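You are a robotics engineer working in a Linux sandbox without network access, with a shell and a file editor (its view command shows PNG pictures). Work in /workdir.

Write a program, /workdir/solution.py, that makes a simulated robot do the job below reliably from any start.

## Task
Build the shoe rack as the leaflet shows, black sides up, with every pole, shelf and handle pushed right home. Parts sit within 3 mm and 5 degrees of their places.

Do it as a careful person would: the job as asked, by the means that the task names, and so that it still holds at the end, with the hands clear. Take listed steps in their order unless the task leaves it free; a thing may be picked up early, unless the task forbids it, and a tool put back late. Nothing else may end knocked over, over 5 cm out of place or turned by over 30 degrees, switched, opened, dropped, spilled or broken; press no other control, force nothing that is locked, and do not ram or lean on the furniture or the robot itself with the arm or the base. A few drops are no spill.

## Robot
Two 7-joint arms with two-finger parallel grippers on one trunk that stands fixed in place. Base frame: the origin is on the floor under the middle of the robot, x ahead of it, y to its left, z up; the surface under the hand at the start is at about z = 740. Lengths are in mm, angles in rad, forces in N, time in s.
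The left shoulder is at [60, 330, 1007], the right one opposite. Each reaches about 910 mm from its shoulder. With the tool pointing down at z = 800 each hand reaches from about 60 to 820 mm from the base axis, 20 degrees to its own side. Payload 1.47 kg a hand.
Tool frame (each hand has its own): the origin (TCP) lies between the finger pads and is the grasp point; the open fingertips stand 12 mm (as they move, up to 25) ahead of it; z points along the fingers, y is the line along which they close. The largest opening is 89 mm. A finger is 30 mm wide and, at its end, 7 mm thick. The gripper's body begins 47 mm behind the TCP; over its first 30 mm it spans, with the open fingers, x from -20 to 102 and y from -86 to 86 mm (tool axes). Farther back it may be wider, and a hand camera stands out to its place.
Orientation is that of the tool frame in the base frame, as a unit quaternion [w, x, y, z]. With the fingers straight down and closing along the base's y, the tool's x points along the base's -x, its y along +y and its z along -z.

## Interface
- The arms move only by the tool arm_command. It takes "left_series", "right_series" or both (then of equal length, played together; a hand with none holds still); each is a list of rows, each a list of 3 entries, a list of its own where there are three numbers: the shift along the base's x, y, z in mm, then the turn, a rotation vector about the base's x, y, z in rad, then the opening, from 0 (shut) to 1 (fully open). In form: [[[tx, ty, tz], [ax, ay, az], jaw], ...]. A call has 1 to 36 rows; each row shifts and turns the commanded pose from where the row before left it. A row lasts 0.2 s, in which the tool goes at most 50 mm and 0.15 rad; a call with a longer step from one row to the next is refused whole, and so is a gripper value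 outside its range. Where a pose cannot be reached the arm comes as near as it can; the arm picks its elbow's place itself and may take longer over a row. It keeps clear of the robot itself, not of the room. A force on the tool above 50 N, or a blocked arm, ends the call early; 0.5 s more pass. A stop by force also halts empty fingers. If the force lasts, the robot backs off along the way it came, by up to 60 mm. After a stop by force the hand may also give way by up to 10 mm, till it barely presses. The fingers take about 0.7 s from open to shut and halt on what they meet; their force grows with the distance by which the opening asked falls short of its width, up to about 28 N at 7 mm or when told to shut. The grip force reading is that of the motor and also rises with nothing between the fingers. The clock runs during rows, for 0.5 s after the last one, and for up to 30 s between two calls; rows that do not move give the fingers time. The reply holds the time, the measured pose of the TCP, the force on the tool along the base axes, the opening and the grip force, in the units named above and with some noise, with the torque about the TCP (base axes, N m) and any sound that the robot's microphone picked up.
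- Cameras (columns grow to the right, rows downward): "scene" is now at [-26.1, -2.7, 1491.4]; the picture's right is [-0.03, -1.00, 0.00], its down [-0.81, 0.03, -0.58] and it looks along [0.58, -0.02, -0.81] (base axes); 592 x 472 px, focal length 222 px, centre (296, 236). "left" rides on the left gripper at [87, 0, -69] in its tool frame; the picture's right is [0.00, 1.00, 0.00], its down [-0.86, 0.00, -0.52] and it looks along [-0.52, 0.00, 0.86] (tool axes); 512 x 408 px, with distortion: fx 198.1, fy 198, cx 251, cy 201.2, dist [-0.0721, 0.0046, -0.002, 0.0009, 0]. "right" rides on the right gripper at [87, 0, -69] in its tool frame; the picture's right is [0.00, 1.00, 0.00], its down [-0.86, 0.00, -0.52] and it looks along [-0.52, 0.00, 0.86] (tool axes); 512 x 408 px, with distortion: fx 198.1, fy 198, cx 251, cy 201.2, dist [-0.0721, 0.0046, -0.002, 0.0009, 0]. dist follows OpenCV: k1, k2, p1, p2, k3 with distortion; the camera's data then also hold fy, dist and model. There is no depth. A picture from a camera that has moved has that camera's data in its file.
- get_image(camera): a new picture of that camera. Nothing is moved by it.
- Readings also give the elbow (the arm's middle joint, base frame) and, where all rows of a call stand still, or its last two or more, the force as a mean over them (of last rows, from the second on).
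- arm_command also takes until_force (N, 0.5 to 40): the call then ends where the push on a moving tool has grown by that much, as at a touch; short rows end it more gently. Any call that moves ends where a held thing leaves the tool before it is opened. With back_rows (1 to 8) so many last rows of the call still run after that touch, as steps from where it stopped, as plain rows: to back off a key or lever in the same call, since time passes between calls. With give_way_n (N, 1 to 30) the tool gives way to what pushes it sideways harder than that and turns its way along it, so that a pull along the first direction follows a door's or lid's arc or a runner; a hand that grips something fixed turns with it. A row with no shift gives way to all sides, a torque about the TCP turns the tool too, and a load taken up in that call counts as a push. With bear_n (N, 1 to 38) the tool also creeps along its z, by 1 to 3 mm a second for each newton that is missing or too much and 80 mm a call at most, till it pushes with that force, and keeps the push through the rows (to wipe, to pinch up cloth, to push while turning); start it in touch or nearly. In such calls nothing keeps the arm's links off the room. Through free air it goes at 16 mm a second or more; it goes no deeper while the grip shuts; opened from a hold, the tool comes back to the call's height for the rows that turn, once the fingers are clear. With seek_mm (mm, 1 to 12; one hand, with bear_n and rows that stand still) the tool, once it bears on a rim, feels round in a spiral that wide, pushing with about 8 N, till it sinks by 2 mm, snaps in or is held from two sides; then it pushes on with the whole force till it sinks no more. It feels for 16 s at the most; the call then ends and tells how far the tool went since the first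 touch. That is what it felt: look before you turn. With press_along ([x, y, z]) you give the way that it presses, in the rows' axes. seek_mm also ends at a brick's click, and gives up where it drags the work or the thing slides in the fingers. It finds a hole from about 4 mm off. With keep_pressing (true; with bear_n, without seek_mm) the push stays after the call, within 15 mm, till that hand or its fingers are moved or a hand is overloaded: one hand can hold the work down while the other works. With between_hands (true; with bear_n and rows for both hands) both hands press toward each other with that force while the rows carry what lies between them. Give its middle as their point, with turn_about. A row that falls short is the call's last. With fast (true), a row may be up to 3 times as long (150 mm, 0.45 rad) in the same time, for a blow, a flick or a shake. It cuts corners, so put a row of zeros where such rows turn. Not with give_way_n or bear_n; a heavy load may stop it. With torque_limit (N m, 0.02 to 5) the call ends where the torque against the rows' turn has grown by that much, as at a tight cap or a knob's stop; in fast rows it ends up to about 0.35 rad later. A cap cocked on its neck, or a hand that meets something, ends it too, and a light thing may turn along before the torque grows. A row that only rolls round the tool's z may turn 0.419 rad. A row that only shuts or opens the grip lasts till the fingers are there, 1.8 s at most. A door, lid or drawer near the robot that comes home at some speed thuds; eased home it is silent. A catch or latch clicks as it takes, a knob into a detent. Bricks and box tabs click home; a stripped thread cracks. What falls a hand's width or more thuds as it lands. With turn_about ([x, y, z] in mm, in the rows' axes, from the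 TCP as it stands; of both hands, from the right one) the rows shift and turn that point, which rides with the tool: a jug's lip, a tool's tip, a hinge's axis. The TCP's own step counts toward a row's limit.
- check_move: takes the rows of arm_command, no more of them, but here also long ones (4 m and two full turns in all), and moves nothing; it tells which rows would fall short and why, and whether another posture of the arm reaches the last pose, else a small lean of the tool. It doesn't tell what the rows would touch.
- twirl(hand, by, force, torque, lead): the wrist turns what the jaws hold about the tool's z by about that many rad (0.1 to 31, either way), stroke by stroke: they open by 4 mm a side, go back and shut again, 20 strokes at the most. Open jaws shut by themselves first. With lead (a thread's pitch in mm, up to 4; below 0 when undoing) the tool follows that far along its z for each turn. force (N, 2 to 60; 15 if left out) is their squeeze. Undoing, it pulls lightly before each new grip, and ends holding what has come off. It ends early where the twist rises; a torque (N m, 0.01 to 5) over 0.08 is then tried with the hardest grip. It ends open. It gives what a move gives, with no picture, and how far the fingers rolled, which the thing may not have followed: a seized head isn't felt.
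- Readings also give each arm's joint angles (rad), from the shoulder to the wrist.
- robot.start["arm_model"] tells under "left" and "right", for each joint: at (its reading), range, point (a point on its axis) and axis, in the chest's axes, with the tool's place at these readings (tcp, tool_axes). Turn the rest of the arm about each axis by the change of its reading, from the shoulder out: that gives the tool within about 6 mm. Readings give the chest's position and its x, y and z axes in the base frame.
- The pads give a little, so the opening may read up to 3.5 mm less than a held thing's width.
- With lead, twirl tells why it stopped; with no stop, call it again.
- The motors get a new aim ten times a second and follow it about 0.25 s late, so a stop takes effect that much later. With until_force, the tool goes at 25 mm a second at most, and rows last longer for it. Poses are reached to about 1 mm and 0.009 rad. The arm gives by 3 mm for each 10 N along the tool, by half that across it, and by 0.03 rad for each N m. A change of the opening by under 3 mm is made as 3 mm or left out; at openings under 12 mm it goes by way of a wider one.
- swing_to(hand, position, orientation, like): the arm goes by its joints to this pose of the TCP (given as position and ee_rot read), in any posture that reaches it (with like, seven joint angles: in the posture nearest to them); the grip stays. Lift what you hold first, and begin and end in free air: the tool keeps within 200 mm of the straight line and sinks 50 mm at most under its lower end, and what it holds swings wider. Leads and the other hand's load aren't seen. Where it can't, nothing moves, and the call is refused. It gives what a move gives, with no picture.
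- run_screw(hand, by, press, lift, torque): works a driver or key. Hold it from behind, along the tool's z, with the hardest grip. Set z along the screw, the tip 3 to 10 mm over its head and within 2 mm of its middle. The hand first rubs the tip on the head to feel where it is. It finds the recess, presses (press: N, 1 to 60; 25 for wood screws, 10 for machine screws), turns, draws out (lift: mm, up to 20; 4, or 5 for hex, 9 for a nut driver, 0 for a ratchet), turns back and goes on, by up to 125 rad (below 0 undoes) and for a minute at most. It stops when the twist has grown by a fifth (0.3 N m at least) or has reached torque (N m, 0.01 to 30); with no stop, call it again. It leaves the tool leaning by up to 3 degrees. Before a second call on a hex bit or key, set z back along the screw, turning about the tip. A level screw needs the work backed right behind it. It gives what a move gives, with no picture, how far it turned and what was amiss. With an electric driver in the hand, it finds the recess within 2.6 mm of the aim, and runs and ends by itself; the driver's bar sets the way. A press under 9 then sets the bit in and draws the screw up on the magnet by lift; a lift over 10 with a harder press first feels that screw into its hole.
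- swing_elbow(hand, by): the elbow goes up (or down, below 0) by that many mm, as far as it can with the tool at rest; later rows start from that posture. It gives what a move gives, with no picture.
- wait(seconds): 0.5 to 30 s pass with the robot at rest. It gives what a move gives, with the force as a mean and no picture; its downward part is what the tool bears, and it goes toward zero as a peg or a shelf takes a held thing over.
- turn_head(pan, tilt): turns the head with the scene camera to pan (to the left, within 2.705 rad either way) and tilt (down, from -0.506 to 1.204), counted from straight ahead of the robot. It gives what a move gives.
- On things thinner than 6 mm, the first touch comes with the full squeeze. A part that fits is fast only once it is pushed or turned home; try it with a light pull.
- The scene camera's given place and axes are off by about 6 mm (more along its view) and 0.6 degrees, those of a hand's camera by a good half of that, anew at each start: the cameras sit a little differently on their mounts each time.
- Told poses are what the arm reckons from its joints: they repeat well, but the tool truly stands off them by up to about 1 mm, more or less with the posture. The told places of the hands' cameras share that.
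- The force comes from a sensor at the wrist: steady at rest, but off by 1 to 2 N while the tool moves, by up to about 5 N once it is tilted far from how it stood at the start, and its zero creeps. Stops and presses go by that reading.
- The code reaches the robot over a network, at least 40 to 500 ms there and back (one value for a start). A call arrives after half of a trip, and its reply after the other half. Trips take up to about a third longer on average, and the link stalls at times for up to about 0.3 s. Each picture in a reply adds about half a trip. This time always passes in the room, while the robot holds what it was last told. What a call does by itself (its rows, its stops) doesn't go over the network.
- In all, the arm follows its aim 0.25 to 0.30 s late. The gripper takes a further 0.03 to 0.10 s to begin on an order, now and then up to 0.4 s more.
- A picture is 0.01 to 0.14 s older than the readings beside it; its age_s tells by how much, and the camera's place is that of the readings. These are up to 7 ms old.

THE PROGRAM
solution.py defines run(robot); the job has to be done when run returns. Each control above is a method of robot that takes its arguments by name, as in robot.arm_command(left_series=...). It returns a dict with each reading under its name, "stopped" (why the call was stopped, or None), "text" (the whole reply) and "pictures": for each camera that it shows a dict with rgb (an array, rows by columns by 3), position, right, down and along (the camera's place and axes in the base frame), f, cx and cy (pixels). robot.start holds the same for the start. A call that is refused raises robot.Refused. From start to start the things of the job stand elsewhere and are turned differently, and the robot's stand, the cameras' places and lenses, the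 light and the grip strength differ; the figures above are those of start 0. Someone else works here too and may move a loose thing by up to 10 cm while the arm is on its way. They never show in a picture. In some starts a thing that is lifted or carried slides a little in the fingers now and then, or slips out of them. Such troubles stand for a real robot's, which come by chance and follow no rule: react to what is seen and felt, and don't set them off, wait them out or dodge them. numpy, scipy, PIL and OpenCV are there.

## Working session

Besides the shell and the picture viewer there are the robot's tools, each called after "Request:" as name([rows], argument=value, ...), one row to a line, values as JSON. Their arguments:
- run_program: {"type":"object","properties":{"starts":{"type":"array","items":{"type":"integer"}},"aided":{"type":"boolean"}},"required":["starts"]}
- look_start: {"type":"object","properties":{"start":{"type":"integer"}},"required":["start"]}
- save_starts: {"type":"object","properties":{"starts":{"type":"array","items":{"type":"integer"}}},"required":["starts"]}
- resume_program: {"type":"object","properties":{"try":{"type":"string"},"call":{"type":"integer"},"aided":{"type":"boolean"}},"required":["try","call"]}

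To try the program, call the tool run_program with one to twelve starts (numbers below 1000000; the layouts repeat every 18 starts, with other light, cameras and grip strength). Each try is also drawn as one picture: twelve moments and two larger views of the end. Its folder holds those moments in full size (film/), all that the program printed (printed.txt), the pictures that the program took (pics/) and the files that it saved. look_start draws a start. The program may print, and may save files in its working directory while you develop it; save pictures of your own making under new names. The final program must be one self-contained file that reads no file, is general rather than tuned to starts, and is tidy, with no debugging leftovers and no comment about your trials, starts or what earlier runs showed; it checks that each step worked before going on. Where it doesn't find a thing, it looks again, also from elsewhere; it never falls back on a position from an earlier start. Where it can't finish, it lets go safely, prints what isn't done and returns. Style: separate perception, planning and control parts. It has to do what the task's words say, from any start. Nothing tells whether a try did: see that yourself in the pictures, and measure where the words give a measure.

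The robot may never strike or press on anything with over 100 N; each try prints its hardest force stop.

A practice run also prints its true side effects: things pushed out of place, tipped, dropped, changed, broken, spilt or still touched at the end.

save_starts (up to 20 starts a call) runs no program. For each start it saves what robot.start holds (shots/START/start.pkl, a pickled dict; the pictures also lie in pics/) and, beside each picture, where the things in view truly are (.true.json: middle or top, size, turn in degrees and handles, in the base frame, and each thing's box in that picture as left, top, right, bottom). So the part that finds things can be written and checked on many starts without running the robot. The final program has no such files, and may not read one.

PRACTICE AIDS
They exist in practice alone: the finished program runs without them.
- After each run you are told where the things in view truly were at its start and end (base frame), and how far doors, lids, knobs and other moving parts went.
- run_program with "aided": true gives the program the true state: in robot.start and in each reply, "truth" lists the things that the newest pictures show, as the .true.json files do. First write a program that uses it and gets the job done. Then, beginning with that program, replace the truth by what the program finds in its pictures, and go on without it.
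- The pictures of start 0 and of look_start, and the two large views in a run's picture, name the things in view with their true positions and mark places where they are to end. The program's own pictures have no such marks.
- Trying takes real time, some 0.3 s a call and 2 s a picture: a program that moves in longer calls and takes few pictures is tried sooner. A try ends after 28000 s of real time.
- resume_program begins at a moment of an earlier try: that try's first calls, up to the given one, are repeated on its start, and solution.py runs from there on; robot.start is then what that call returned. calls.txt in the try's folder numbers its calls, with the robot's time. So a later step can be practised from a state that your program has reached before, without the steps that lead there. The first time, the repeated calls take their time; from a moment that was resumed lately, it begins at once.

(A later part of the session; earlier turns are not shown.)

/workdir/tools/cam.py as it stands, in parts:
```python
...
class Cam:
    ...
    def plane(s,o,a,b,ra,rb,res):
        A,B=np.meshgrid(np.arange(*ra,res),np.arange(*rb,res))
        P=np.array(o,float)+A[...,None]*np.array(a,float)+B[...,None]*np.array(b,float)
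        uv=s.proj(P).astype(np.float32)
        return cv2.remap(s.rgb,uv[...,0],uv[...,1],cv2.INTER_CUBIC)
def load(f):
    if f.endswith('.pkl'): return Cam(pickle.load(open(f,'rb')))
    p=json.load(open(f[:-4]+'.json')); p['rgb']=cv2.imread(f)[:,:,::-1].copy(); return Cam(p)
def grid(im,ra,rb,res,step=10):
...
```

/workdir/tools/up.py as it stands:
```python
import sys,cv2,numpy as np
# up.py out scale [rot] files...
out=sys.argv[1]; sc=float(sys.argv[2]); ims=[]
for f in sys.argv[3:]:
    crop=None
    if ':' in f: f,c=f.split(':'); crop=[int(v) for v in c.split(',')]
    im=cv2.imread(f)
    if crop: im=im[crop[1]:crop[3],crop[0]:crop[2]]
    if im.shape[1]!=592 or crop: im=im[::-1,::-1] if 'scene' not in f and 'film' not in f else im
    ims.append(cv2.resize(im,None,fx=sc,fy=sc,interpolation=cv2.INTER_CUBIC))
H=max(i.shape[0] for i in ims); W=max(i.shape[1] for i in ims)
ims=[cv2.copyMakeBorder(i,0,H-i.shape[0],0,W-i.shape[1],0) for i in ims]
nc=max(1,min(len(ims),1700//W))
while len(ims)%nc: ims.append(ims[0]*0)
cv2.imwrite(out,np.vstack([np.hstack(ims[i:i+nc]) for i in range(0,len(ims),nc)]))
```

```bash
cd /workdir; R=runs/009_start0; cat $R/printed.txt | cut -c1-200;  python3 tools/up.py tmp/a.png 1.6 $R/p2.png $R/p1025.png $R/p3.png $R/p4.png
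```

```text
left to [ 430  200 1200] at [ 429.5  200.3 1199.8] rerr 0.003 F [-0.3, 0.2, 0.1] T [-0.04, -0.03, -0.01] open 88.9 0.0 t 1.4
right to [ 380 -100 1000] at [ 380.6 -100.2  999.8] rerr 0.004 F [0.6, -0.2, 0.0] T [0.01, 0.07, 0.0] open 88.9 0.0 t 2.9
right to [380  30 950] at [380.1  30.3 950.2] rerr 0.005 F [0.1, -0.1, 0.0] T [0.0, 0.0, -0.01] open 26.9 0.0 t 5.9
left to [ 440  -50 1180] at [ 439.4  -49.1 1180.4] rerr 0.002 F [0.1, 0.3, 0.0] T [-0.03, 0.01, 0.0] open 88.9 0.0 t 8.7
[2.058, -1.695, -1.827, 2.665, -0.482, -0.026, -2.946]
right to [380  30 950] at [379.9  29.5 949.3] rerr 0.005 F [0.0, 0.2, 0.2] T [-0.04, 0.01, -0.01] open 26.9 0.1 t 11.8
[2.059, -1.655, -1.719, 2.686, 0.047, -0.037, -1.785]
right grip 88.9 0.1 F [-0.1, 0.2, 0.4]
left to [ 430  200 1200] at [ 430.4  200.1 1199.9] rerr 0.002 F [0.0, 0.4, 0.5] T [-0.05, 0.0, 0.0] open 88.9 0.0 t 16.9
right to [ 380 -100 1050] at [ 380.  -100.5 1048.7] rerr 0.006 F [-0.3, -0.1, 0.5] T [-0.08, 0.0, -0.05] open 88.9 0.1 t 19.9
right to [ 300 -400 1100] at [ 299.6 -399.9 1099.7] rerr 0.006 F [0.2, -0.3, 0.1] T [0.04, 0.03, -0.01] open 88.9 0.0 t 22.9
left to [525 258 960] at [525.5 258.2 959.9] rerr 0.004 F [0.0, 0.0, 0.6] T [-0.01, -0.02, 0.0] open 26.9 0.0 t 24.9
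left to [525 258 875] at [525.4 258.2 875.4] rerr 0.002 F [-0.4, 0.3, 0.2] T [-0.05, -0.06, 0.0] open 26.9 0.0 t 28.2
left grip 1.6 23.8 F [-0.3, 0.1, 0.1]
left to [525 258 895] at [524.8 258.2 895.9] rerr 0.001 F [-0.3, 0.4, 0.0] T [-0.05, -0.05, -0.01] open 1.6 24.4 t 31.1
    sleeved panel [525.0, 258.0, 832.0] -88.0 0 [772.0, 892.0]
    sleeved panel [524.0, 308.0, 812.0] -88.0 0 [752.0, 872.0]
left to [525 258 925] at [525.1 258.1 925.6] rerr 0.002 F [-0.4, 0.4, -0.2] T [-0.06, -0.04, 0.0] open 1.6 24.1 t 32.5
    sleeved panel [525.0, 258.0, 862.0] -88.0 0 [802.0, 923.0]
    sleeved panel [524.0, 308.0, 812.0] -88.0 0 [752.0, 872.0]
left to [525 258 975] at [525.3 258.7 975.6] rerr 0.001 F [0.0, 0.3, 0.4] T [-0.05, -0.01, -0.01] open 1.6 23.9 t 34.4
    sleeved panel [525.0, 258.0, 912.0] -88.0 0 [852.0, 972.0]
    sleeved panel [524.0, 308.0, 812.0] -88.0 0 [752.0, 872.0]
left to [ 525  258 1025] at [ 525.   258.7 1025.5] rerr 0.002 F [-0.1, 0.2, -0.1] T [-0.03, -0.01, 0.0] open 1.6 25.0 t 36.2
    sleeved panel [525.0, 258.0, 962.0] -88.0 0 [902.0, 1022.0]
    sleeved panel [524.0, 308.0, 812.0] -88.0 0 [752.0, 872.0]
left to [ 470  100 1025] at [ 470.1  100.5 1025.6] rerr 0.001 F [0.0, 0.8, 0.0] T [-0.12, 0.0, 0.01] open 1.6 24.0 t 38.0
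  >> the right forearm leant on something, up to 30 N
  >> stops so far: 1
  >> stopped in row 12 (right hand): the arm was blocked (forearm on something outside); the commanded pose is now the measured one
right to [ 400 -150 1000] at [ 394.1 -154.5 1018.4] rerr 0.021 F [-0.1, 0.1, -0.1] T [-0.01, -0.01, -0.01] open 88.9 0.1 t 42.2
  >> stops so far: 1
right to [ 300 -400 1100] at [ 299.6 -400.6 1099.8] rerr 0.023 F [0.1, -0.5, -0.2] T [0.07, 0.02, 0.0] open 88.9 0.0 t 45.3
  >> stops so far: 1
left to [ 525  258 1025] at [ 524.9  258.8 1025. ] rerr 0.003 F [-0.1, -0.4, 0.1] T [0.06, -0.03, 0.0] open 1.6 23.6 t 46.9
  >> stops so far: 1
  >> stopped in row 31 (left hand): the force on the tool changed by as much as was asked; the commanded pose now lies on the row's line, as far along as the tool got
left to [525 258 870] at [525.2 258.1 875.3] rerr 0.001 F [-0.5, 0.2, 0.9] T [-0.01, -0.09, 0.0] open 1.6 23.7 t 53.9
  >> stops so far: 1
left grip 26.9 0.0 F [-0.4, 0.2, 0.4]
  >> stops so far: 1
left to [ 525  258 1000] at [523.9 258.6 999.6] rerr 0.002 F [-0.5, 0.0, 0.0] T [0.0, -0.08, -0.01] open 26.9 0.0 t 56.7
  >> stops so far: 1
left grip 0.0 22.3 F [-0.4, 0.0, 0.0]
  >> stops so far: 1
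left to [ 300  270 1000] at [299.2 270.2 999.9] rerr 0.002 F [0.0, 0.4, 0.4] T [-0.07, 0.0, 0.0] open 0.0 22.7 t 60.3
  >> stops so far: 1
left to [300 270 800] at [298.6 270.4 799.9] rerr 0.006 F [-0.2, 0.0, 0.4] T [0.01, -0.03, 0.0] open 0.0 22.8 t 61.9
  >> stops so far: 2, the hardest at 50 N
  >> stopped in row 9 (left hand): the force on the tool passed its limit at 50 N (the readings are from after the stop); the commanded pose is now the measured one
left to [300 270 750] at [299.2 270.5 764.2] rerr 0.002 F [-1.5, 0.3, 2.1] T [-0.03, -0.05, 0.0] open 0.0 23.0 t 64.2
  >> stops so far: 2, the hardest at 50 N
left to [299.2 270.5 761.7] at [299.6 270.3 764.2] rerr 0.0 F [-2.3, 0.5, 6.5] T [0.01, -0.02, 0.0] open 0.0 22.5 t 65.0
  >> stops so far: 2, the hardest at 50 N
left to [299.2 270.5 759.2] at [299.6 270.3 764.1] rerr 0.0 F [-6.2, 1.6, 16.4] T [0.03, 0.08, -0.01] open 0.0 22.9 t 66.0
  >> stops so far: 2, the hardest at 50 N
left to [299.2 270.5 756.7] at [299.6 270.3 764.1] rerr 0.0 F [-8.8, 2.2, 22.7] T [0.04, 0.09, -0.01] open 0.0 22.7 t 66.8
  >> stops so far: 2, the hardest at 50 N
left to [299.2 270.5 754.2] at [299.7 270.3 764.1] rerr 0.002 F [-12.5, 3.0, 32.3] T [0.05, 0.15, -0.02] open 0.0 23.1 t 67.7
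  >> stops so far: 2, the hardest at 50 N
left to [ 300  270 1000] at [299.9 269.2 999.3] rerr 0.002 F [0.0, 0.2, 0.2] T [-0.03, 0.01, -0.01] open 0.0 22.5 t 69.7
  >> stops so far: 2, the hardest at 50 N
left to [ 620  103 1000] at [620.3 102.4 999.6] rerr 0.003 F [-0.4, 0.2, 0.5] T [-0.05, -0.06, -0.01] open 0.0 22.8 t 72.4
  >> stops so far: 2, the hardest at 50 N
left to [620 103 800] at [628.8  99.9 819.6] rerr 0.051 F [-0.4, 0.4, 23.2] T [-0.05, -1.02, 0.01] open 0.0 22.7 t 74.0
  >> stops so far: 2, the hardest at 50 N
  >> stopped in row 3 (left hand): the force on the tool changed by as much as was asked; the commanded pose now lies on the row's line, as far along as the tool got
left to [620 103 750] at [630.2  99.7 819.2] rerr 0.07 F [-0.3, 0.2, 1.6] T [-0.01, -0.07, -0.01] open 0.0 22.7 t 75.1
  >> stops so far: 2, the hardest at 50 N
left to [630.2  99.7 816.7] at [631.8  98.7 819.2] rerr 0.07 F [-0.3, 0.1, 4.3] T [-0.01, -0.19, 0.0] open 0.0 22.7 t 75.9
  >> stops so far: 2, the hardest at 50 N
left to [630.2  99.7 814.2] at [631.6  98.9 818.9] rerr 0.076 F [-0.3, 0.0, 6.7] T [-0.02, -0.29, -0.01] open 0.0 22.3 t 76.7
  >> stops so far: 2, the hardest at 50 N
left to [630.2  99.7 811.7] at [632.7  98.4 818.4] rerr 0.082 F [-0.4, -0.2, 9.8] T [0.02, -0.4, 0.0] open 0.0 22.5 t 77.5
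  >> stops so far: 2, the hardest at 50 N
left to [630.2  99.7 809.2] at [634.   98.4 818.2] rerr 0.09 F [-0.3, 0.3, 12.0] T [-0.02, -0.47, -0.01] open 0.0 22.4 t 78.3
  >> stops so far: 2, the hardest at 50 N
left to [630.2  99.7 806.7] at [635.   97.8 818.1] rerr 0.094 F [-0.4, 0.7, 14.3] T [-0.07, -0.55, -0.01] open 0.0 22.7 t 79.1
  >> stops so far: 2, the hardest at 50 N
left to [630.2  99.7 804.2] at [635.3  97.6 817.9] rerr 0.099 F [-0.5, 0.6, 16.7] T [-0.07, -0.63, 0.04] open 0.0 22.8 t 79.9
  >> stops so far: 2, the hardest at 50 N
left to [ 620  103 1000] at [620.  102.3 999.1] rerr 0.064 F [-0.2, 0.0, 0.2] T [0.0, -0.03, 0.0] open 0.0 23.0 t 82.3
  >> stops so far: 2, the hardest at 50 N
left to [ 620  103 1000] at [620.2 102.8 999. ] rerr 0.059 F [-0.4, 0.3, -0.3] T [-0.03, -0.05, -0.03] open 0.0 22.3 t 84.5
  >> stops so far: 2, the hardest at 50 N
left to [620 103 800] at [620.3 103.3 798.8] rerr 0.059 F [-0.3, 0.2, 0.3] T [-0.03, -0.02, -0.01] open 0.0 22.9 t 86.2
  >> stops so far: 2, the hardest at 50 N
  >> stopped in row 8 (left hand): the force on the tool changed by as much as was asked; the commanded pose now lies on the row's line, as far along as the tool got
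left to [620 103 750] at [620.4 102.9 767.2] rerr 0.059 F [-0.2, -0.1, 0.9] T [-0.01, -0.03, 0.0] open 0.0 22.5 t 88.4
  >> stops so far: 2, the hardest at 50 N
left to [620.4 102.9 764.7] at [620.4 102.9 767.1] rerr 0.058 F [-1.8, 0.8, 4.0] T [-0.04, 0.0, -0.02] open 0.0 22.2 t 89.2
  >> stops so far: 2, the hardest at 50 N
left to [620.4 102.9 762.2] at [620.4 102.9 767. ] rerr 0.058 F [-4.3, 2.0, 9.2] T [-0.06, 0.1, -0.05] open 0.0 23.1 t 90.0
  >> stops so far: 2, the hardest at 50 N
left to [620.4 102.9 759.7] at [620.4 102.9 766.9] rerr 0.058 F [-5.9, 2.7, 12.6] T [-0.05, 0.16, -0.05] open 0.0 22.3 t 90.8
  >> stops so far: 2, the hardest at 50 N
left to [620.4 102.9 757.2] at [620.4 103.  766.8] rerr 0.055 F [-8.3, 4.0, 17.5] T [-0.06, 0.25, -0.08] open 0.0 22.7 t 91.6
  >> stops so far: 2, the hardest at 50 N
left to [620.4 102.9 754.7] at [620.4 103.  766.8] rerr 0.055 F [-10.5, 5.1, 21.1] T [-0.11, 0.27, -0.11] open 0.0 22.1 t 92.4
  >> stops so far: 2, the hardest at 50 N
left to [620.4 102.9 752.2] at [620.4 103.  766.7] rerr 0.055 F [-12.8, 6.1, 25.6] T [-0.09, 0.36, -0.12] open 0.0 22.8 t 93.2
  >> stops so far: 2, the hardest at 50 N
left to [ 620  103 1000] at [ 618.8  102.5 1000.3] rerr 0.064 F [-0.7, 0.5, 0.4] T [-0.07, -0.06, -0.04] open 0.0 22.7 t 95.4
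  >> stops so far: 2, the hardest at 50 N
left to [ 330  330 1000] at [ 330.   329.5 1000.3] rerr 0.058 F [-0.1, 0.4, 0.5] T [-0.05, -0.02, 0.0] open 0.0 22.7 t 98.8
  >> stops so far: 2, the hardest at 50 N
left to [330 330 800] at [329.3 329.7 799.9] rerr 0.057 F [-0.2, 0.4, 0.6] T [-0.02, -0.02, 0.0] open 0.0 22.7 t 101.2
  >> stops so far: 2, the hardest at 50 N
  >> stopped in row 9 (left hand): the force on the tool changed by as much as was asked; the commanded pose now lies on the row's line, as far along as the tool got
left to [330 330 750] at [329.7 330.1 767.7] rerr 0.058 F [0.1, -0.3, 2.3] T [-0.01, -0.03, 0.02] open 0.0 22.8 t 103.5
  >> stops so far: 2, the hardest at 50 N
left to [329.7 330.1 765.2] at [329.6 330.1 767.6] rerr 0.057 F [-1.3, -0.7, 8.6] T [0.07, 0.05, 0.04] open 0.0 22.8 t 104.3
  >> stops so far: 2, the hardest at 50 N
left to [329.7 330.1 762.7] at [329.8 330.  767.5] rerr 0.057 F [-10.7, -0.9, 28.0] T [0.19, 0.29, 0.05] open 0.0 22.3 t 105.2
  >> stops so far: 2, the hardest at 50 N
left to [ 330  330 1000] at [329.3 329.9 999.4] rerr 0.057 F [-0.3, 0.3, 0.7] T [-0.02, -0.05, 0.0] open 0.0 22.6 t 107.1
```

View /workdir/tmp/a.png

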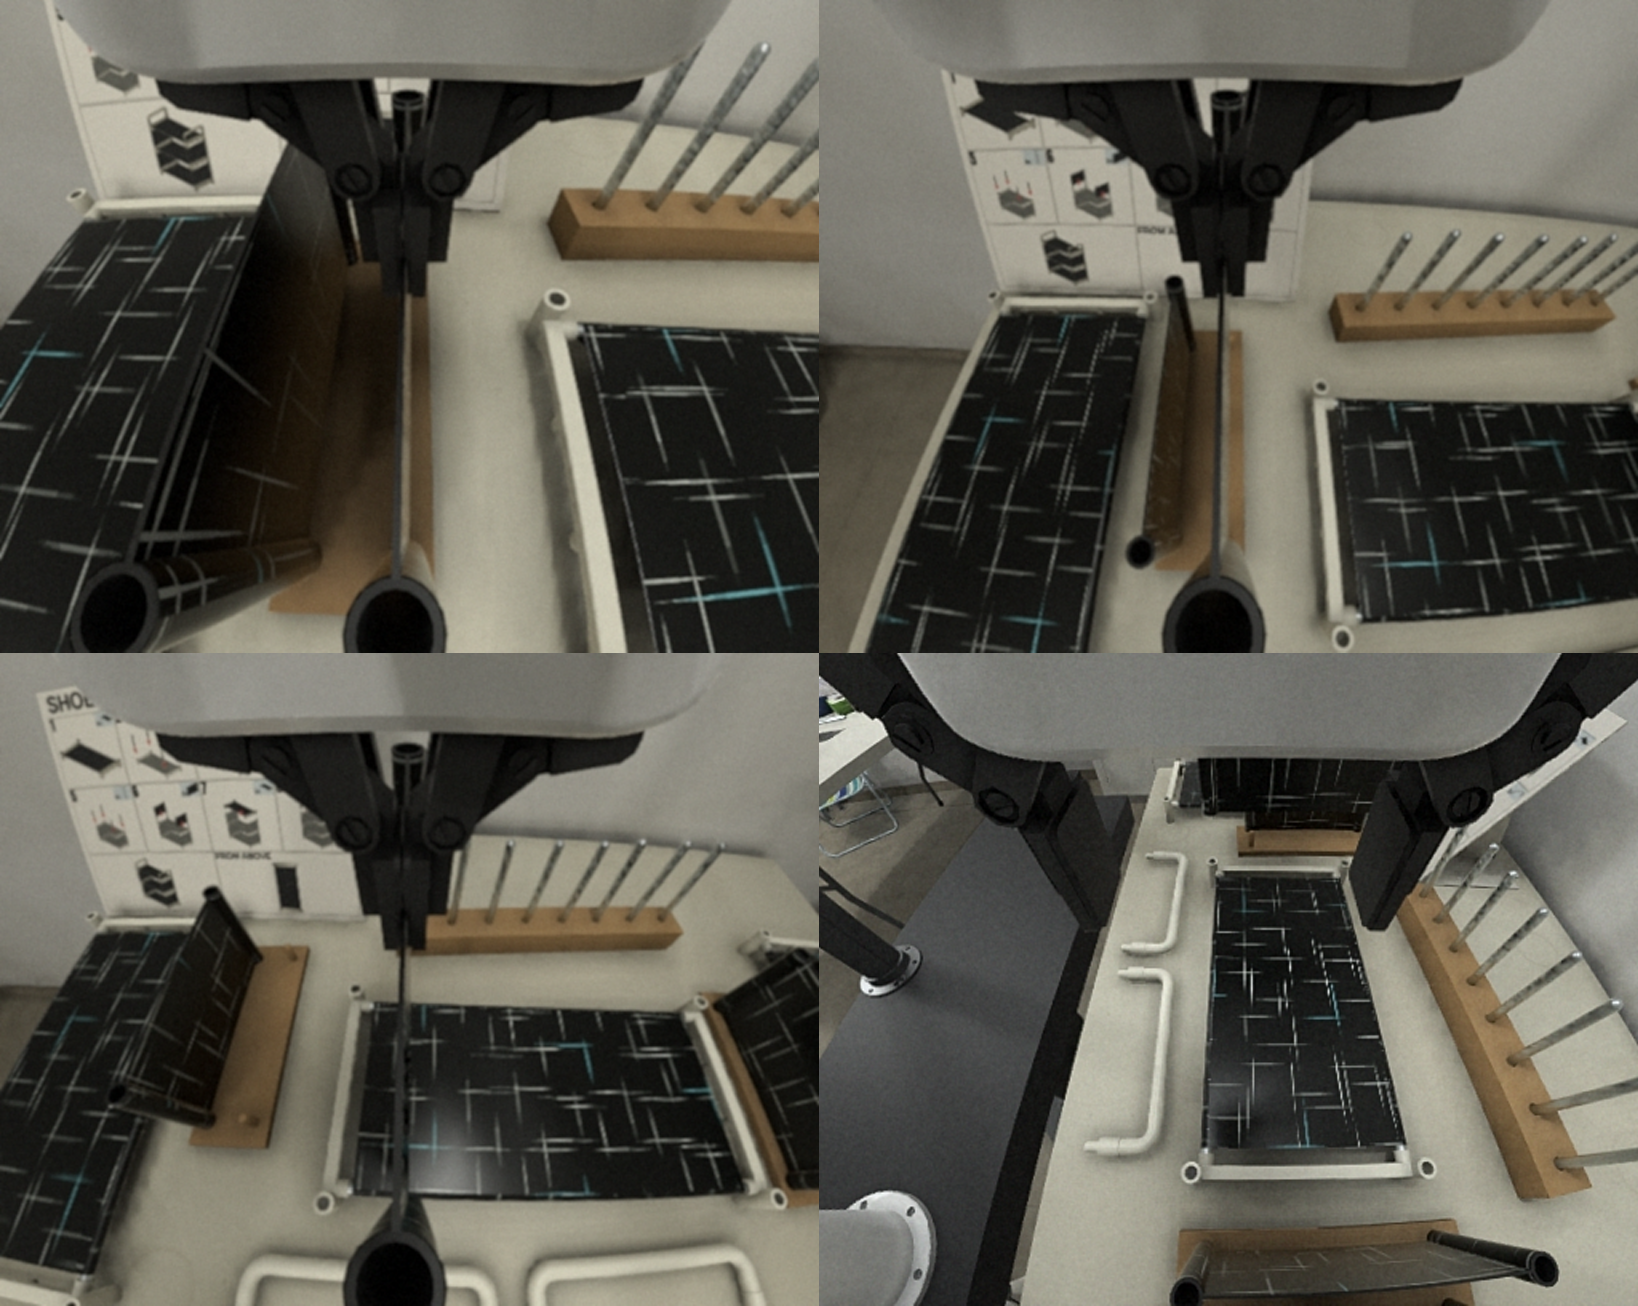

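```bash
cd /workdir; cat > tmp/t.py <<'E'
import sys; sys.path.insert(0,'tools')
from cam import *
R='runs/009_start0/'
ims=[]
for n in ('hand0','hand1','hand2'):
    c=load(R+n+'.pkl'); ra=(-130,130); rb=(-330,40)
    ims.append(grid(c.plane([380,30,950],[-1,0,0],[0,1,0],ra,rb,0.5),ra,rb,0.5,20))
cv2.imwrite('tmp/a.png',np.hstack(ims))
E
python3 tmp/t.py
cat > tools/kin.py <<'E'
import numpy as np
from scipy.spatial.transform import Rotation as Rot
def fk(m,q):
    R=np.eye(3); t=np.zeros(3); ax=[];pt=[]
    for a,p,at,qq in zip(m['axis'],m['point'],m['at'],q):
        a=np.array(a)/np.linalg.norm(a); p=np.array(p)
        ax.append(R@a); pt.append(R@p+t)
        r=Rot.from_rotvec(a*(qq-at)).as_matrix()
        t=R@(p-r@p)+t; R=R@r
    tcp=R@np.array(m['tcp'])+t
    J=np.array([np.r_[np.cross(a,tcp-p),a] for a,p in zip(ax,pt)]).T
    return tcp+[0,0,1007],R@np.array(m['tool_axes']).T,J,np.array(pt)+[0,0,1007]
E
cat > tmp/t2.py <<'E'
import sys,pickle; sys.path.insert(0,'tools')
from kin import *
from scipy.optimize import nnls
np.set_printoptions(precision=3,suppress=True,linewidth=200)
data,am=pickle.load(open('runs/009_start0/stiff.pkl','rb'))
A=[];b=[];ref=None;k=0
for d in data:
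    if d is None: ref=None; continue
    if ref is None: ref=d;k=0; continue
    k+=1
    q=lambda d:Rot.from_quat(np.roll(d['left_ee_rot'],-1))
    p,R,J,_=fk(am['left'],d['left_joint angles'])
    W=np.r_[np.array(d['left_contact_force'])-ref['left_contact_force'],1000*(np.array(d['left_wrist_torque'])-ref['left_wrist_torque'])]
    defl=np.r_[np.array(d['left_position'])-ref['left_position']+[0,0,2.5*k],(q(d)*q(ref).inv()).as_rotvec()]
    w=np.array([1,1,1,200,200,200])
    A.append(J*(J.T@W)*w[:,None]); b.append(defl*w)
    print(p-d['left_position'],J.T@W/1000,np.array(d['left_joint angles'])-ref['left_joint angles'])
A=np.vstack(A);b=np.concatenate(b)
c,_=nnls(A,b); print('rad/Nm',c*1000, 'Nm/rad',1/(c*1000+1e-9))
print(np.c_[b.reshape(-1,6),(b-A@c).reshape(-1,6)])
E
python3 tmp/t2.py
```

```text
[ 0.475 -0.134  0.268] [-0.    -0.83   0.047 -0.701 -0.008 -0.091  0.   ] [ 0.002  0.002 -0.002 -0.002  0.002 -0.003 -0.002]
[ 0.266 -0.001  0.125] [-0.021 -2.164  0.096 -1.074 -0.006  0.257 -0.01 ] [ 0.002  0.003 -0.002 -0.002  0.    -0.003 -0.002]
[ 0.266 -0.001  0.125] [-0.01  -3.047  0.147 -1.313 -0.002  0.445 -0.01 ] [ 0.002  0.003 -0.002 -0.002  0.    -0.003  0.   ]
[0.822 0.196 0.163] [ 0.025 -4.44   0.238 -1.783  0.001  0.702 -0.02 ] [ 0.002  0.005 -0.003 -0.004  0.    -0.003  0.   ]
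[-0.021  1.406 -0.344] [ 0.047 -1.77  -0.081 -1.222 -0.015 -0.372  0.008] [-0.002  0.003  0.001 -0.005  0.     0.001 -0.001]
[-0.4    0.626 -0.294] [ 0.114 -3.341 -0.126 -2.311 -0.031 -0.706 -0.003] [ 0.     0.     0.001  0.002 -0.002 -0.007  0.   ]
[-0.023 -0.633  0.16 ] [ 0.242 -5.337 -0.155 -3.669 -0.058 -1.099  0.001] [ 0.     0.001  0.003  0.003 -0.002 -0.018  0.   ]
[0.53  0.366 0.418] [-0.057 -6.757 -0.533 -4.607 -0.118 -1.389 -0.007] [-0.002  0.001  0.003  0.005 -0.004 -0.027  0.002]
[ 0.767  0.575 -0.027] [-0.265 -8.232 -0.819 -5.544 -0.145 -1.666 -0.005] [-0.002  0.003  0.003  0.005 -0.004 -0.034  0.002]
[0.931 0.741 0.465] [-0.234 -9.783 -0.888 -6.593 -0.12  -1.983  0.043] [-0.002  0.001  0.003  0.009 -0.004 -0.041  0.004]
[-0.42   0.018 -0.173] [-0.121 -1.352 -0.345 -0.36   0.012 -0.037 -0.008] [0. 0. 0. 0. 0. 0. 0.]
[-0.528 -0.887 -0.2  ] [-0.191 -3.649 -0.784 -1.058  0.023 -0.125 -0.033] [-0.003  0.     0.004  0.     0.    -0.002 -0.002]
[-0.195 -0.492 -0.062] [-0.221 -5.163 -1.064 -1.543  0.033 -0.189 -0.039] [-0.005  0.     0.005  0.     0.    -0.003 -0.002]
[-0.37  -0.67  -0.278] [-0.372 -7.291 -1.56  -2.138  0.04  -0.241 -0.066] [-0.007  0.     0.007  0.001  0.    -0.005 -0.004]
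[ 0.079 -0.427 -0.194] [-0.462 -8.826 -1.878 -2.439  0.055 -0.261 -0.075] [-0.01   0.     0.009  0.001  0.001 -0.007 -0.004]
[ 0.564 -0.188  0.085] [ -0.495 -10.785  -2.227  -2.991   0.059  -0.31   -0.095] [-0.012  0.     0.01   0.001  0.001 -0.009 -0.005]
[-0.398 -0.012 -0.106] [ 0.088 -0.942  0.319 -0.711  0.044  0.081  0.041] [ 0.     0.    -0.002  0.001  0.002 -0.002 -0.003]
[-0.181  0.212 -0.442] [ 0.129 -2.858  0.864 -0.391  0.103  1.483  0.119] [ 0.008  0.009 -0.004 -0.006  0.007  0.005 -0.002]
rad/Nm [0.003 0.002 0.    0.    0.019 0.003 0.044] Nm/rad [3.101e+02 4.871e+02 5.667e+03 1.000e+09 5.207e+01 3.901e+02 2.266e+01]
[[ 0.4   -0.2    2.5    0.    -0.4    0.    -0.031 -0.011  2.068  0.146 -0.042  0.031]
 [ 0.4   -0.2    4.9    0.    -0.4    0.    -0.434  0.174  3.87   0.313  0.289  0.101]
 [ 0.4   -0.2    7.4    0.    -0.4    0.    -0.72   0.326  5.966  0.433  0.527  0.096]
 [ 0.5   -0.2    9.9    0.4   -0.4   -0.    -1.092  0.588  7.816  1.028  0.922  0.198]
 [ 1.6   -1.     2.5    0.     0.     0.     0.798 -0.559  0.183  0.364  0.837 -0.006]
 [ 1.4   -0.8    4.7   -0.399 -1.2   -0.004 -0.097  0.08   0.326  0.274  0.385  0.169]
 [ 2.5   -1.3    6.7   -0.384 -2.403 -0.394  0.17   0.199 -0.309  0.668  0.122 -0.106]
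 [ 3.8   -1.3    9.    -0.782 -4.002 -0.395  0.531 -0.21   0.1    0.407 -0.757 -0.087]
 [ 4.8   -1.9   11.4   -0.781 -4.801 -0.389  0.674 -0.952  0.536  0.658 -0.857 -0.173]
 [ 5.1   -2.1   13.7   -1.193 -5.597  0.004  0.308 -0.702  0.775  0.707 -0.971 -0.239]
 [ 0.     0.     2.4   -0.339 -0.197 -0.071 -0.638  0.181  0.777  0.014  0.244 -0.124]
 [ 0.     0.     4.8   -0.339 -0.197 -0.071 -1.629  0.755  0.406  0.568  1.006 -0.008]
 [ 0.     0.     7.2   -0.679 -0.393 -0.142 -2.273  1.16   0.978  0.631  1.317 -0.081]
 [ 0.     0.1    9.6   -1.215 -0.251 -0.244 -3.254  1.614  0.817  0.568  2.159 -0.086]
 [ 0.     0.1   12.1   -1.554 -0.447 -0.315 -3.944  1.886  1.464  0.616  2.464 -0.196]
 [ 0.     0.1   14.5   -1.554 -0.447 -0.315 -4.763  2.401  1.496  1.062  3.115 -0.075]
 [-0.1    0.     2.4   -0.28  -0.28   0.039 -0.4    0.449  2.022  0.068 -0.16  -0.382]
 [ 0.1   -0.1    4.8   -0.001  1.119 -0.165 -0.068  1.473  3.824  1.232  0.941 -1.211]]
```

View /workdir/tmp/a.png

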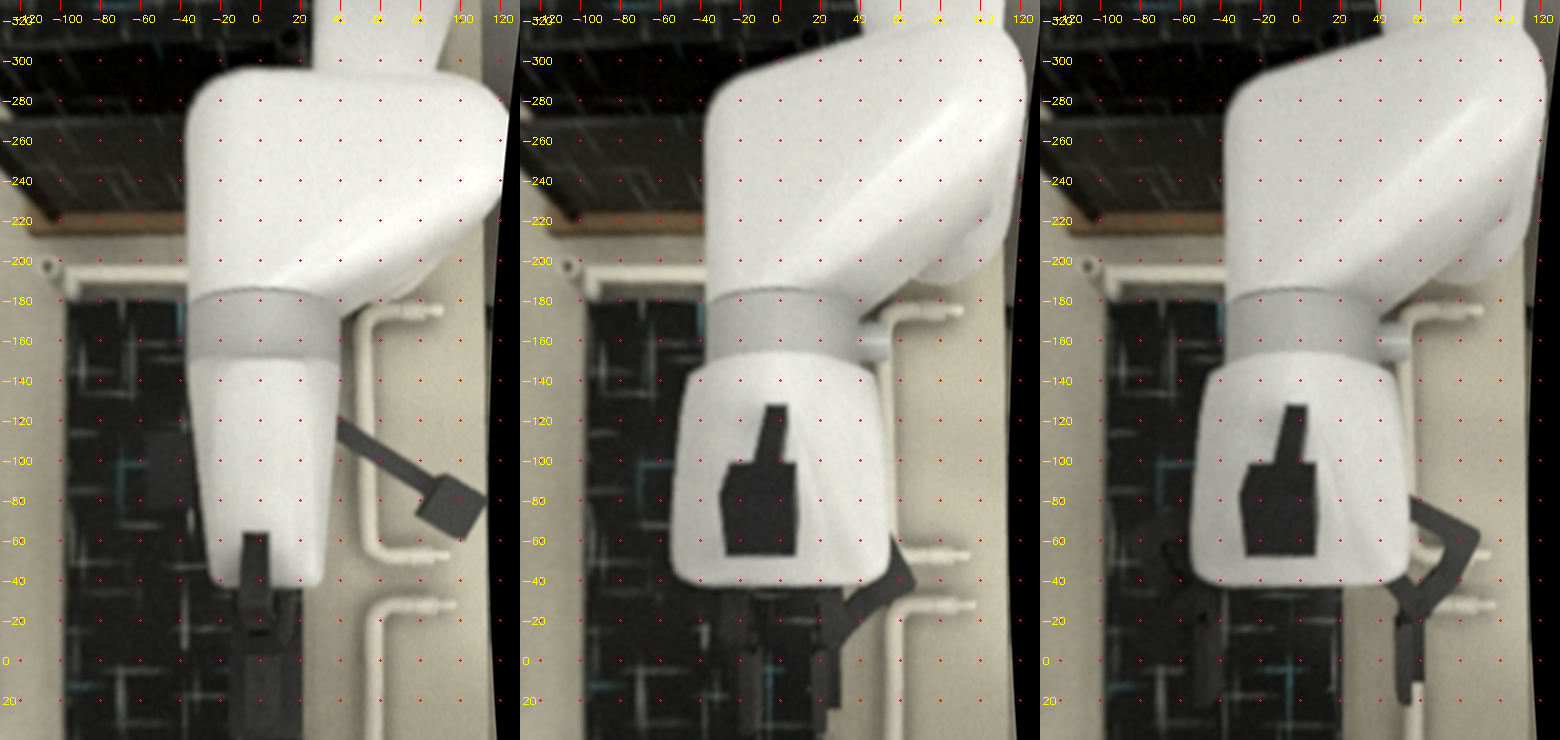

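```bash
cd /workdir; sed -i 's|    A.append(J\*(J.T@W)\*w\[:,None\]); b.append(defl\*w)|    z=R[:,2]; Fz=z*(z@W[:3]); ex=np.array([np.r_[Fz,0,0,0],np.r_[W[:3]-Fz,0,0,0],np.r_[0,0,0,W[3:]]]).T\n    A.append(np.c_[J*(J.T@W),ex]*w[:,None]); b.append(defl*w)|; /print(p-d/d' tmp/t2.py; sed -i 's|print(.rad/Nm.*|print(c[:7]*1e6,c[7:9],c[9]*1000)|' tmp/t2.py; python3 tmp/t2.py
python3 - <<'E'
import pickle,numpy as np
np.set_printoptions(precision=2,suppress=True,linewidth=200)
from scipy.spatial.transform import Rotation as Rot
for s in range(0,18,2):
    d=pickle.load(open(f'/workdir/shots/{s}/start.pkl','rb'))
    o=[]
    for h in ('left','right'):
        p=d['pictures'][h]; m=d['arm_model'][h]; R=np.array(m['tool_axes']).T; t=np.array(d[h+'_position'])
        C=np.array([p['right'],p['down'],p['along']]).T
        o+=[R.T@(p['position']-t),R.T@C[:,2]*100,(R.T@C[:,0])*100,p['f'],p['cx'],p['cy']]
    print(s,*o[:6],'|',*o[6:], d['pictures']['scene']['f'],d['pictures']['left']['dist'])
E
```

```text
[ 0.866  0.862  0.816  1.358 12.686  0.747  5.182] [0.279 0.14 ] 0.017528832220508956
[[ 0.4   -0.2    2.5    0.    -0.4    0.    -0.167 -0.06   0.837 -0.048 -0.172  0.015]
 [ 0.4   -0.2    4.9    0.    -0.4    0.    -0.086 -0.071  0.081 -0.021 -0.263  0.054]
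 [ 0.4   -0.2    7.4    0.    -0.4    0.    -0.028 -0.05   0.562  0.011 -0.123  0.052]
 [ 0.5   -0.2    9.9    0.4   -0.4   -0.     0.033  0.021 -0.067  0.486 -0.025  0.101]
 [ 1.6   -1.     2.5    0.     0.     0.     0.699 -0.58   0.113  0.252  1.062  0.001]
 [ 1.4   -0.8    4.7   -0.399 -1.2   -0.004 -0.294  0.022  0.191  0.111  0.784  0.095]
 [ 2.5   -1.3    6.7   -0.384 -2.403 -0.394 -0.146  0.054 -0.521  0.256  0.685 -0.248]
 [ 3.8   -1.3    9.    -0.782 -4.002 -0.395  0.298 -0.087 -0.153  0.077 -0.12  -0.192]
 [ 4.8   -1.9   11.4   -0.781 -4.801 -0.389  0.518 -0.668  0.258  0.408 -0.11  -0.199]
 [ 5.1   -2.1   13.7   -1.193 -5.597  0.004  0.093 -0.456  0.446  0.29  -0.096 -0.056]
 [ 0.     0.     2.4   -0.339 -0.197 -0.071 -0.108 -0.02   0.628 -0.054 -0.013 -0.069]
 [ 0.     0.     4.8   -0.339 -0.197 -0.071 -0.318  0.155  0.002  0.327  0.145 -0.002]
 [ 0.     0.     7.2   -0.679 -0.393 -0.142 -0.474  0.299  0.403  0.168  0.079 -0.109]
 [ 0.     0.1    9.6   -1.215 -0.251 -0.244 -0.661  0.425 -0.002 -0.07   0.37  -0.159]
 [ 0.     0.1   12.1   -1.554 -0.447 -0.315 -0.637  0.39   0.502 -0.043  0.402 -0.193]
 [ 0.     0.1   14.5   -1.554 -0.447 -0.315 -0.746  0.532  0.317  0.134  0.51  -0.176]
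 [-0.1    0.     2.4   -0.28  -0.28   0.039 -0.536 -0.125  0.316 -0.454 -0.287 -0.148]
 [ 0.1   -0.1    4.8   -0.001  1.119 -0.165  1.147 -0.341 -2.664 -0.231  0.213 -0.431]]
0 [ 84.99   0.55 -70.01] [-51.8    0.01  85.54] [  0.08 100.     0.05] 198.1 251.0 201.2 | [ 85.74   0.08 -69.79] [-51.8    0.01  85.53] [  0.11 100.     0.05] 198.1 251.0 201.2 221.9 [-0.07  0.   -0.    0.    0.  ]
2 [ 87.89  -0.58 -69.91] [-51.6    0.14  85.67] [  0.13 100.    -0.09] 198.1 251.0 201.2 | [ 87.38  -0.4  -69.3 ] [-51.57   0.12  85.67] [  0.14 100.    -0.07] 198.1 251.0 201.2 307.1 [-0.07  0.   -0.    0.    0.  ]
4 [ 86.71  -1.71 -69.91] [-51.71  -0.05  85.6 ] [  0.07 100.     0.1 ] 198.1 251.0 201.2 | [ 86.56  -1.1  -69.86] [-51.72  -0.08  85.59] [  0.08 100.     0.14] 198.1 251.0 201.2 233.3 [-0.07  0.   -0.    0.    0.  ]
6 [ 84.78  -0.04 -70.08] [-51.79   0.17  85.54] [  0.04 100.    -0.17] 198.1 251.0 201.2 | [ 86.01  -0.03 -69.61] [-51.8    0.14  85.53] [  0.03 100.    -0.14] 198.1 251.0 201.2 258.7 [-0.07  0.   -0.    0.    0.  ]
8 [ 87.69   0.59 -69.72] [-51.72   0.13  85.58] [  0.18 100.    -0.04] 198.1 251.0 201.2 | [ 86.38   0.19 -68.53] [-51.71   0.15  85.6 ] [  0.19 100.    -0.06] 198.1 251.0 201.2 230.2 [-0.07  0.   -0.    0.    0.  ]
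10 [ 88.47   0.14 -69.54] [-51.66  -0.17  85.63] [ -0.09 100.     0.14] 198.1 251.0 201.2 | [ 87.48   0.17 -69.73] [-51.64  -0.17  85.64] [ -0.1  100.     0.14] 198.1 251.0 201.2 296.0 [-0.07  0.   -0.    0.    0.  ]
12 [ 87.13  -1.52 -69.59] [-51.69  -0.1   85.6 ] [ -0.09 100.     0.05] 198.1 251.0 201.2 | [ 86.51  -0.5  -69.59] [-51.72  -0.03  85.59] [ -0.04 100.     0.01] 198.1 251.0 201.2 231.1 [-0.07  0.   -0.    0.    0.  ]
14 [ 89.11  -0.57 -69.79] [-51.78   0.04  85.55] [  0.06 100.     0.  ] 198.1 251.0 201.2 | [ 87.41  -0.19 -69.99] [-51.78  -0.02  85.55] [  0.04 100.     0.05] 198.1 251.0 201.2 270.1 [-0.07  0.   -0.    0.    0.  ]
16 [ 87.49   1.69 -69.97] [-51.8    0.22  85.54] [  0.18 100.    -0.15] 198.1 251.0 201.2 | [ 86.92   0.74 -69.7 ] [-51.8    0.22  85.55] [  0.16 100.    -0.16] 198.1 251.0 201.2 261.5 [-0.07  0.   -0.    0.    0.  ]
```

```bash
cd /workdir; cat > tmp/t.py <<'E'
import sys; sys.path.insert(0,'tools')
from cam import *
ims=[]
ra=(-850,850); rb=(-1100,-150)
for s in (1,2,5,7,11,12,14,15,17,3):
    c=load(f'shots/{s}/pics/000_scene.png')
    im=grid(c.plane([0,0,740],[0,-1,0],[-1,0,0],ra,rb,2.2),ra,rb,2.2,100)
    cv2.putText(im,str(s),(60,60),0,1,(0,0,255),2)
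    ims.append(im)
cv2.imwrite('tmp/a.png',np.vstack([np.hstack(ims[i:i+2]) for i in range(0,8,2)]))
R='runs/004_start0/'
ims=[]
for n,z in (('e7',740),('e7',775),('e10',775)):
    c=load(R+n+'.pkl'); ra=(-300,330); rb=(-860,-600)
    ims.append(grid(c.plane([0,0,z],[0,-1,0],[-1,0,0],ra,rb,0.5),ra,rb,0.5,20))
cv2.imwrite('tmp/b.png',np.vstack(ims))
E
python3 tmp/t.py
```

```text
(no output)
```

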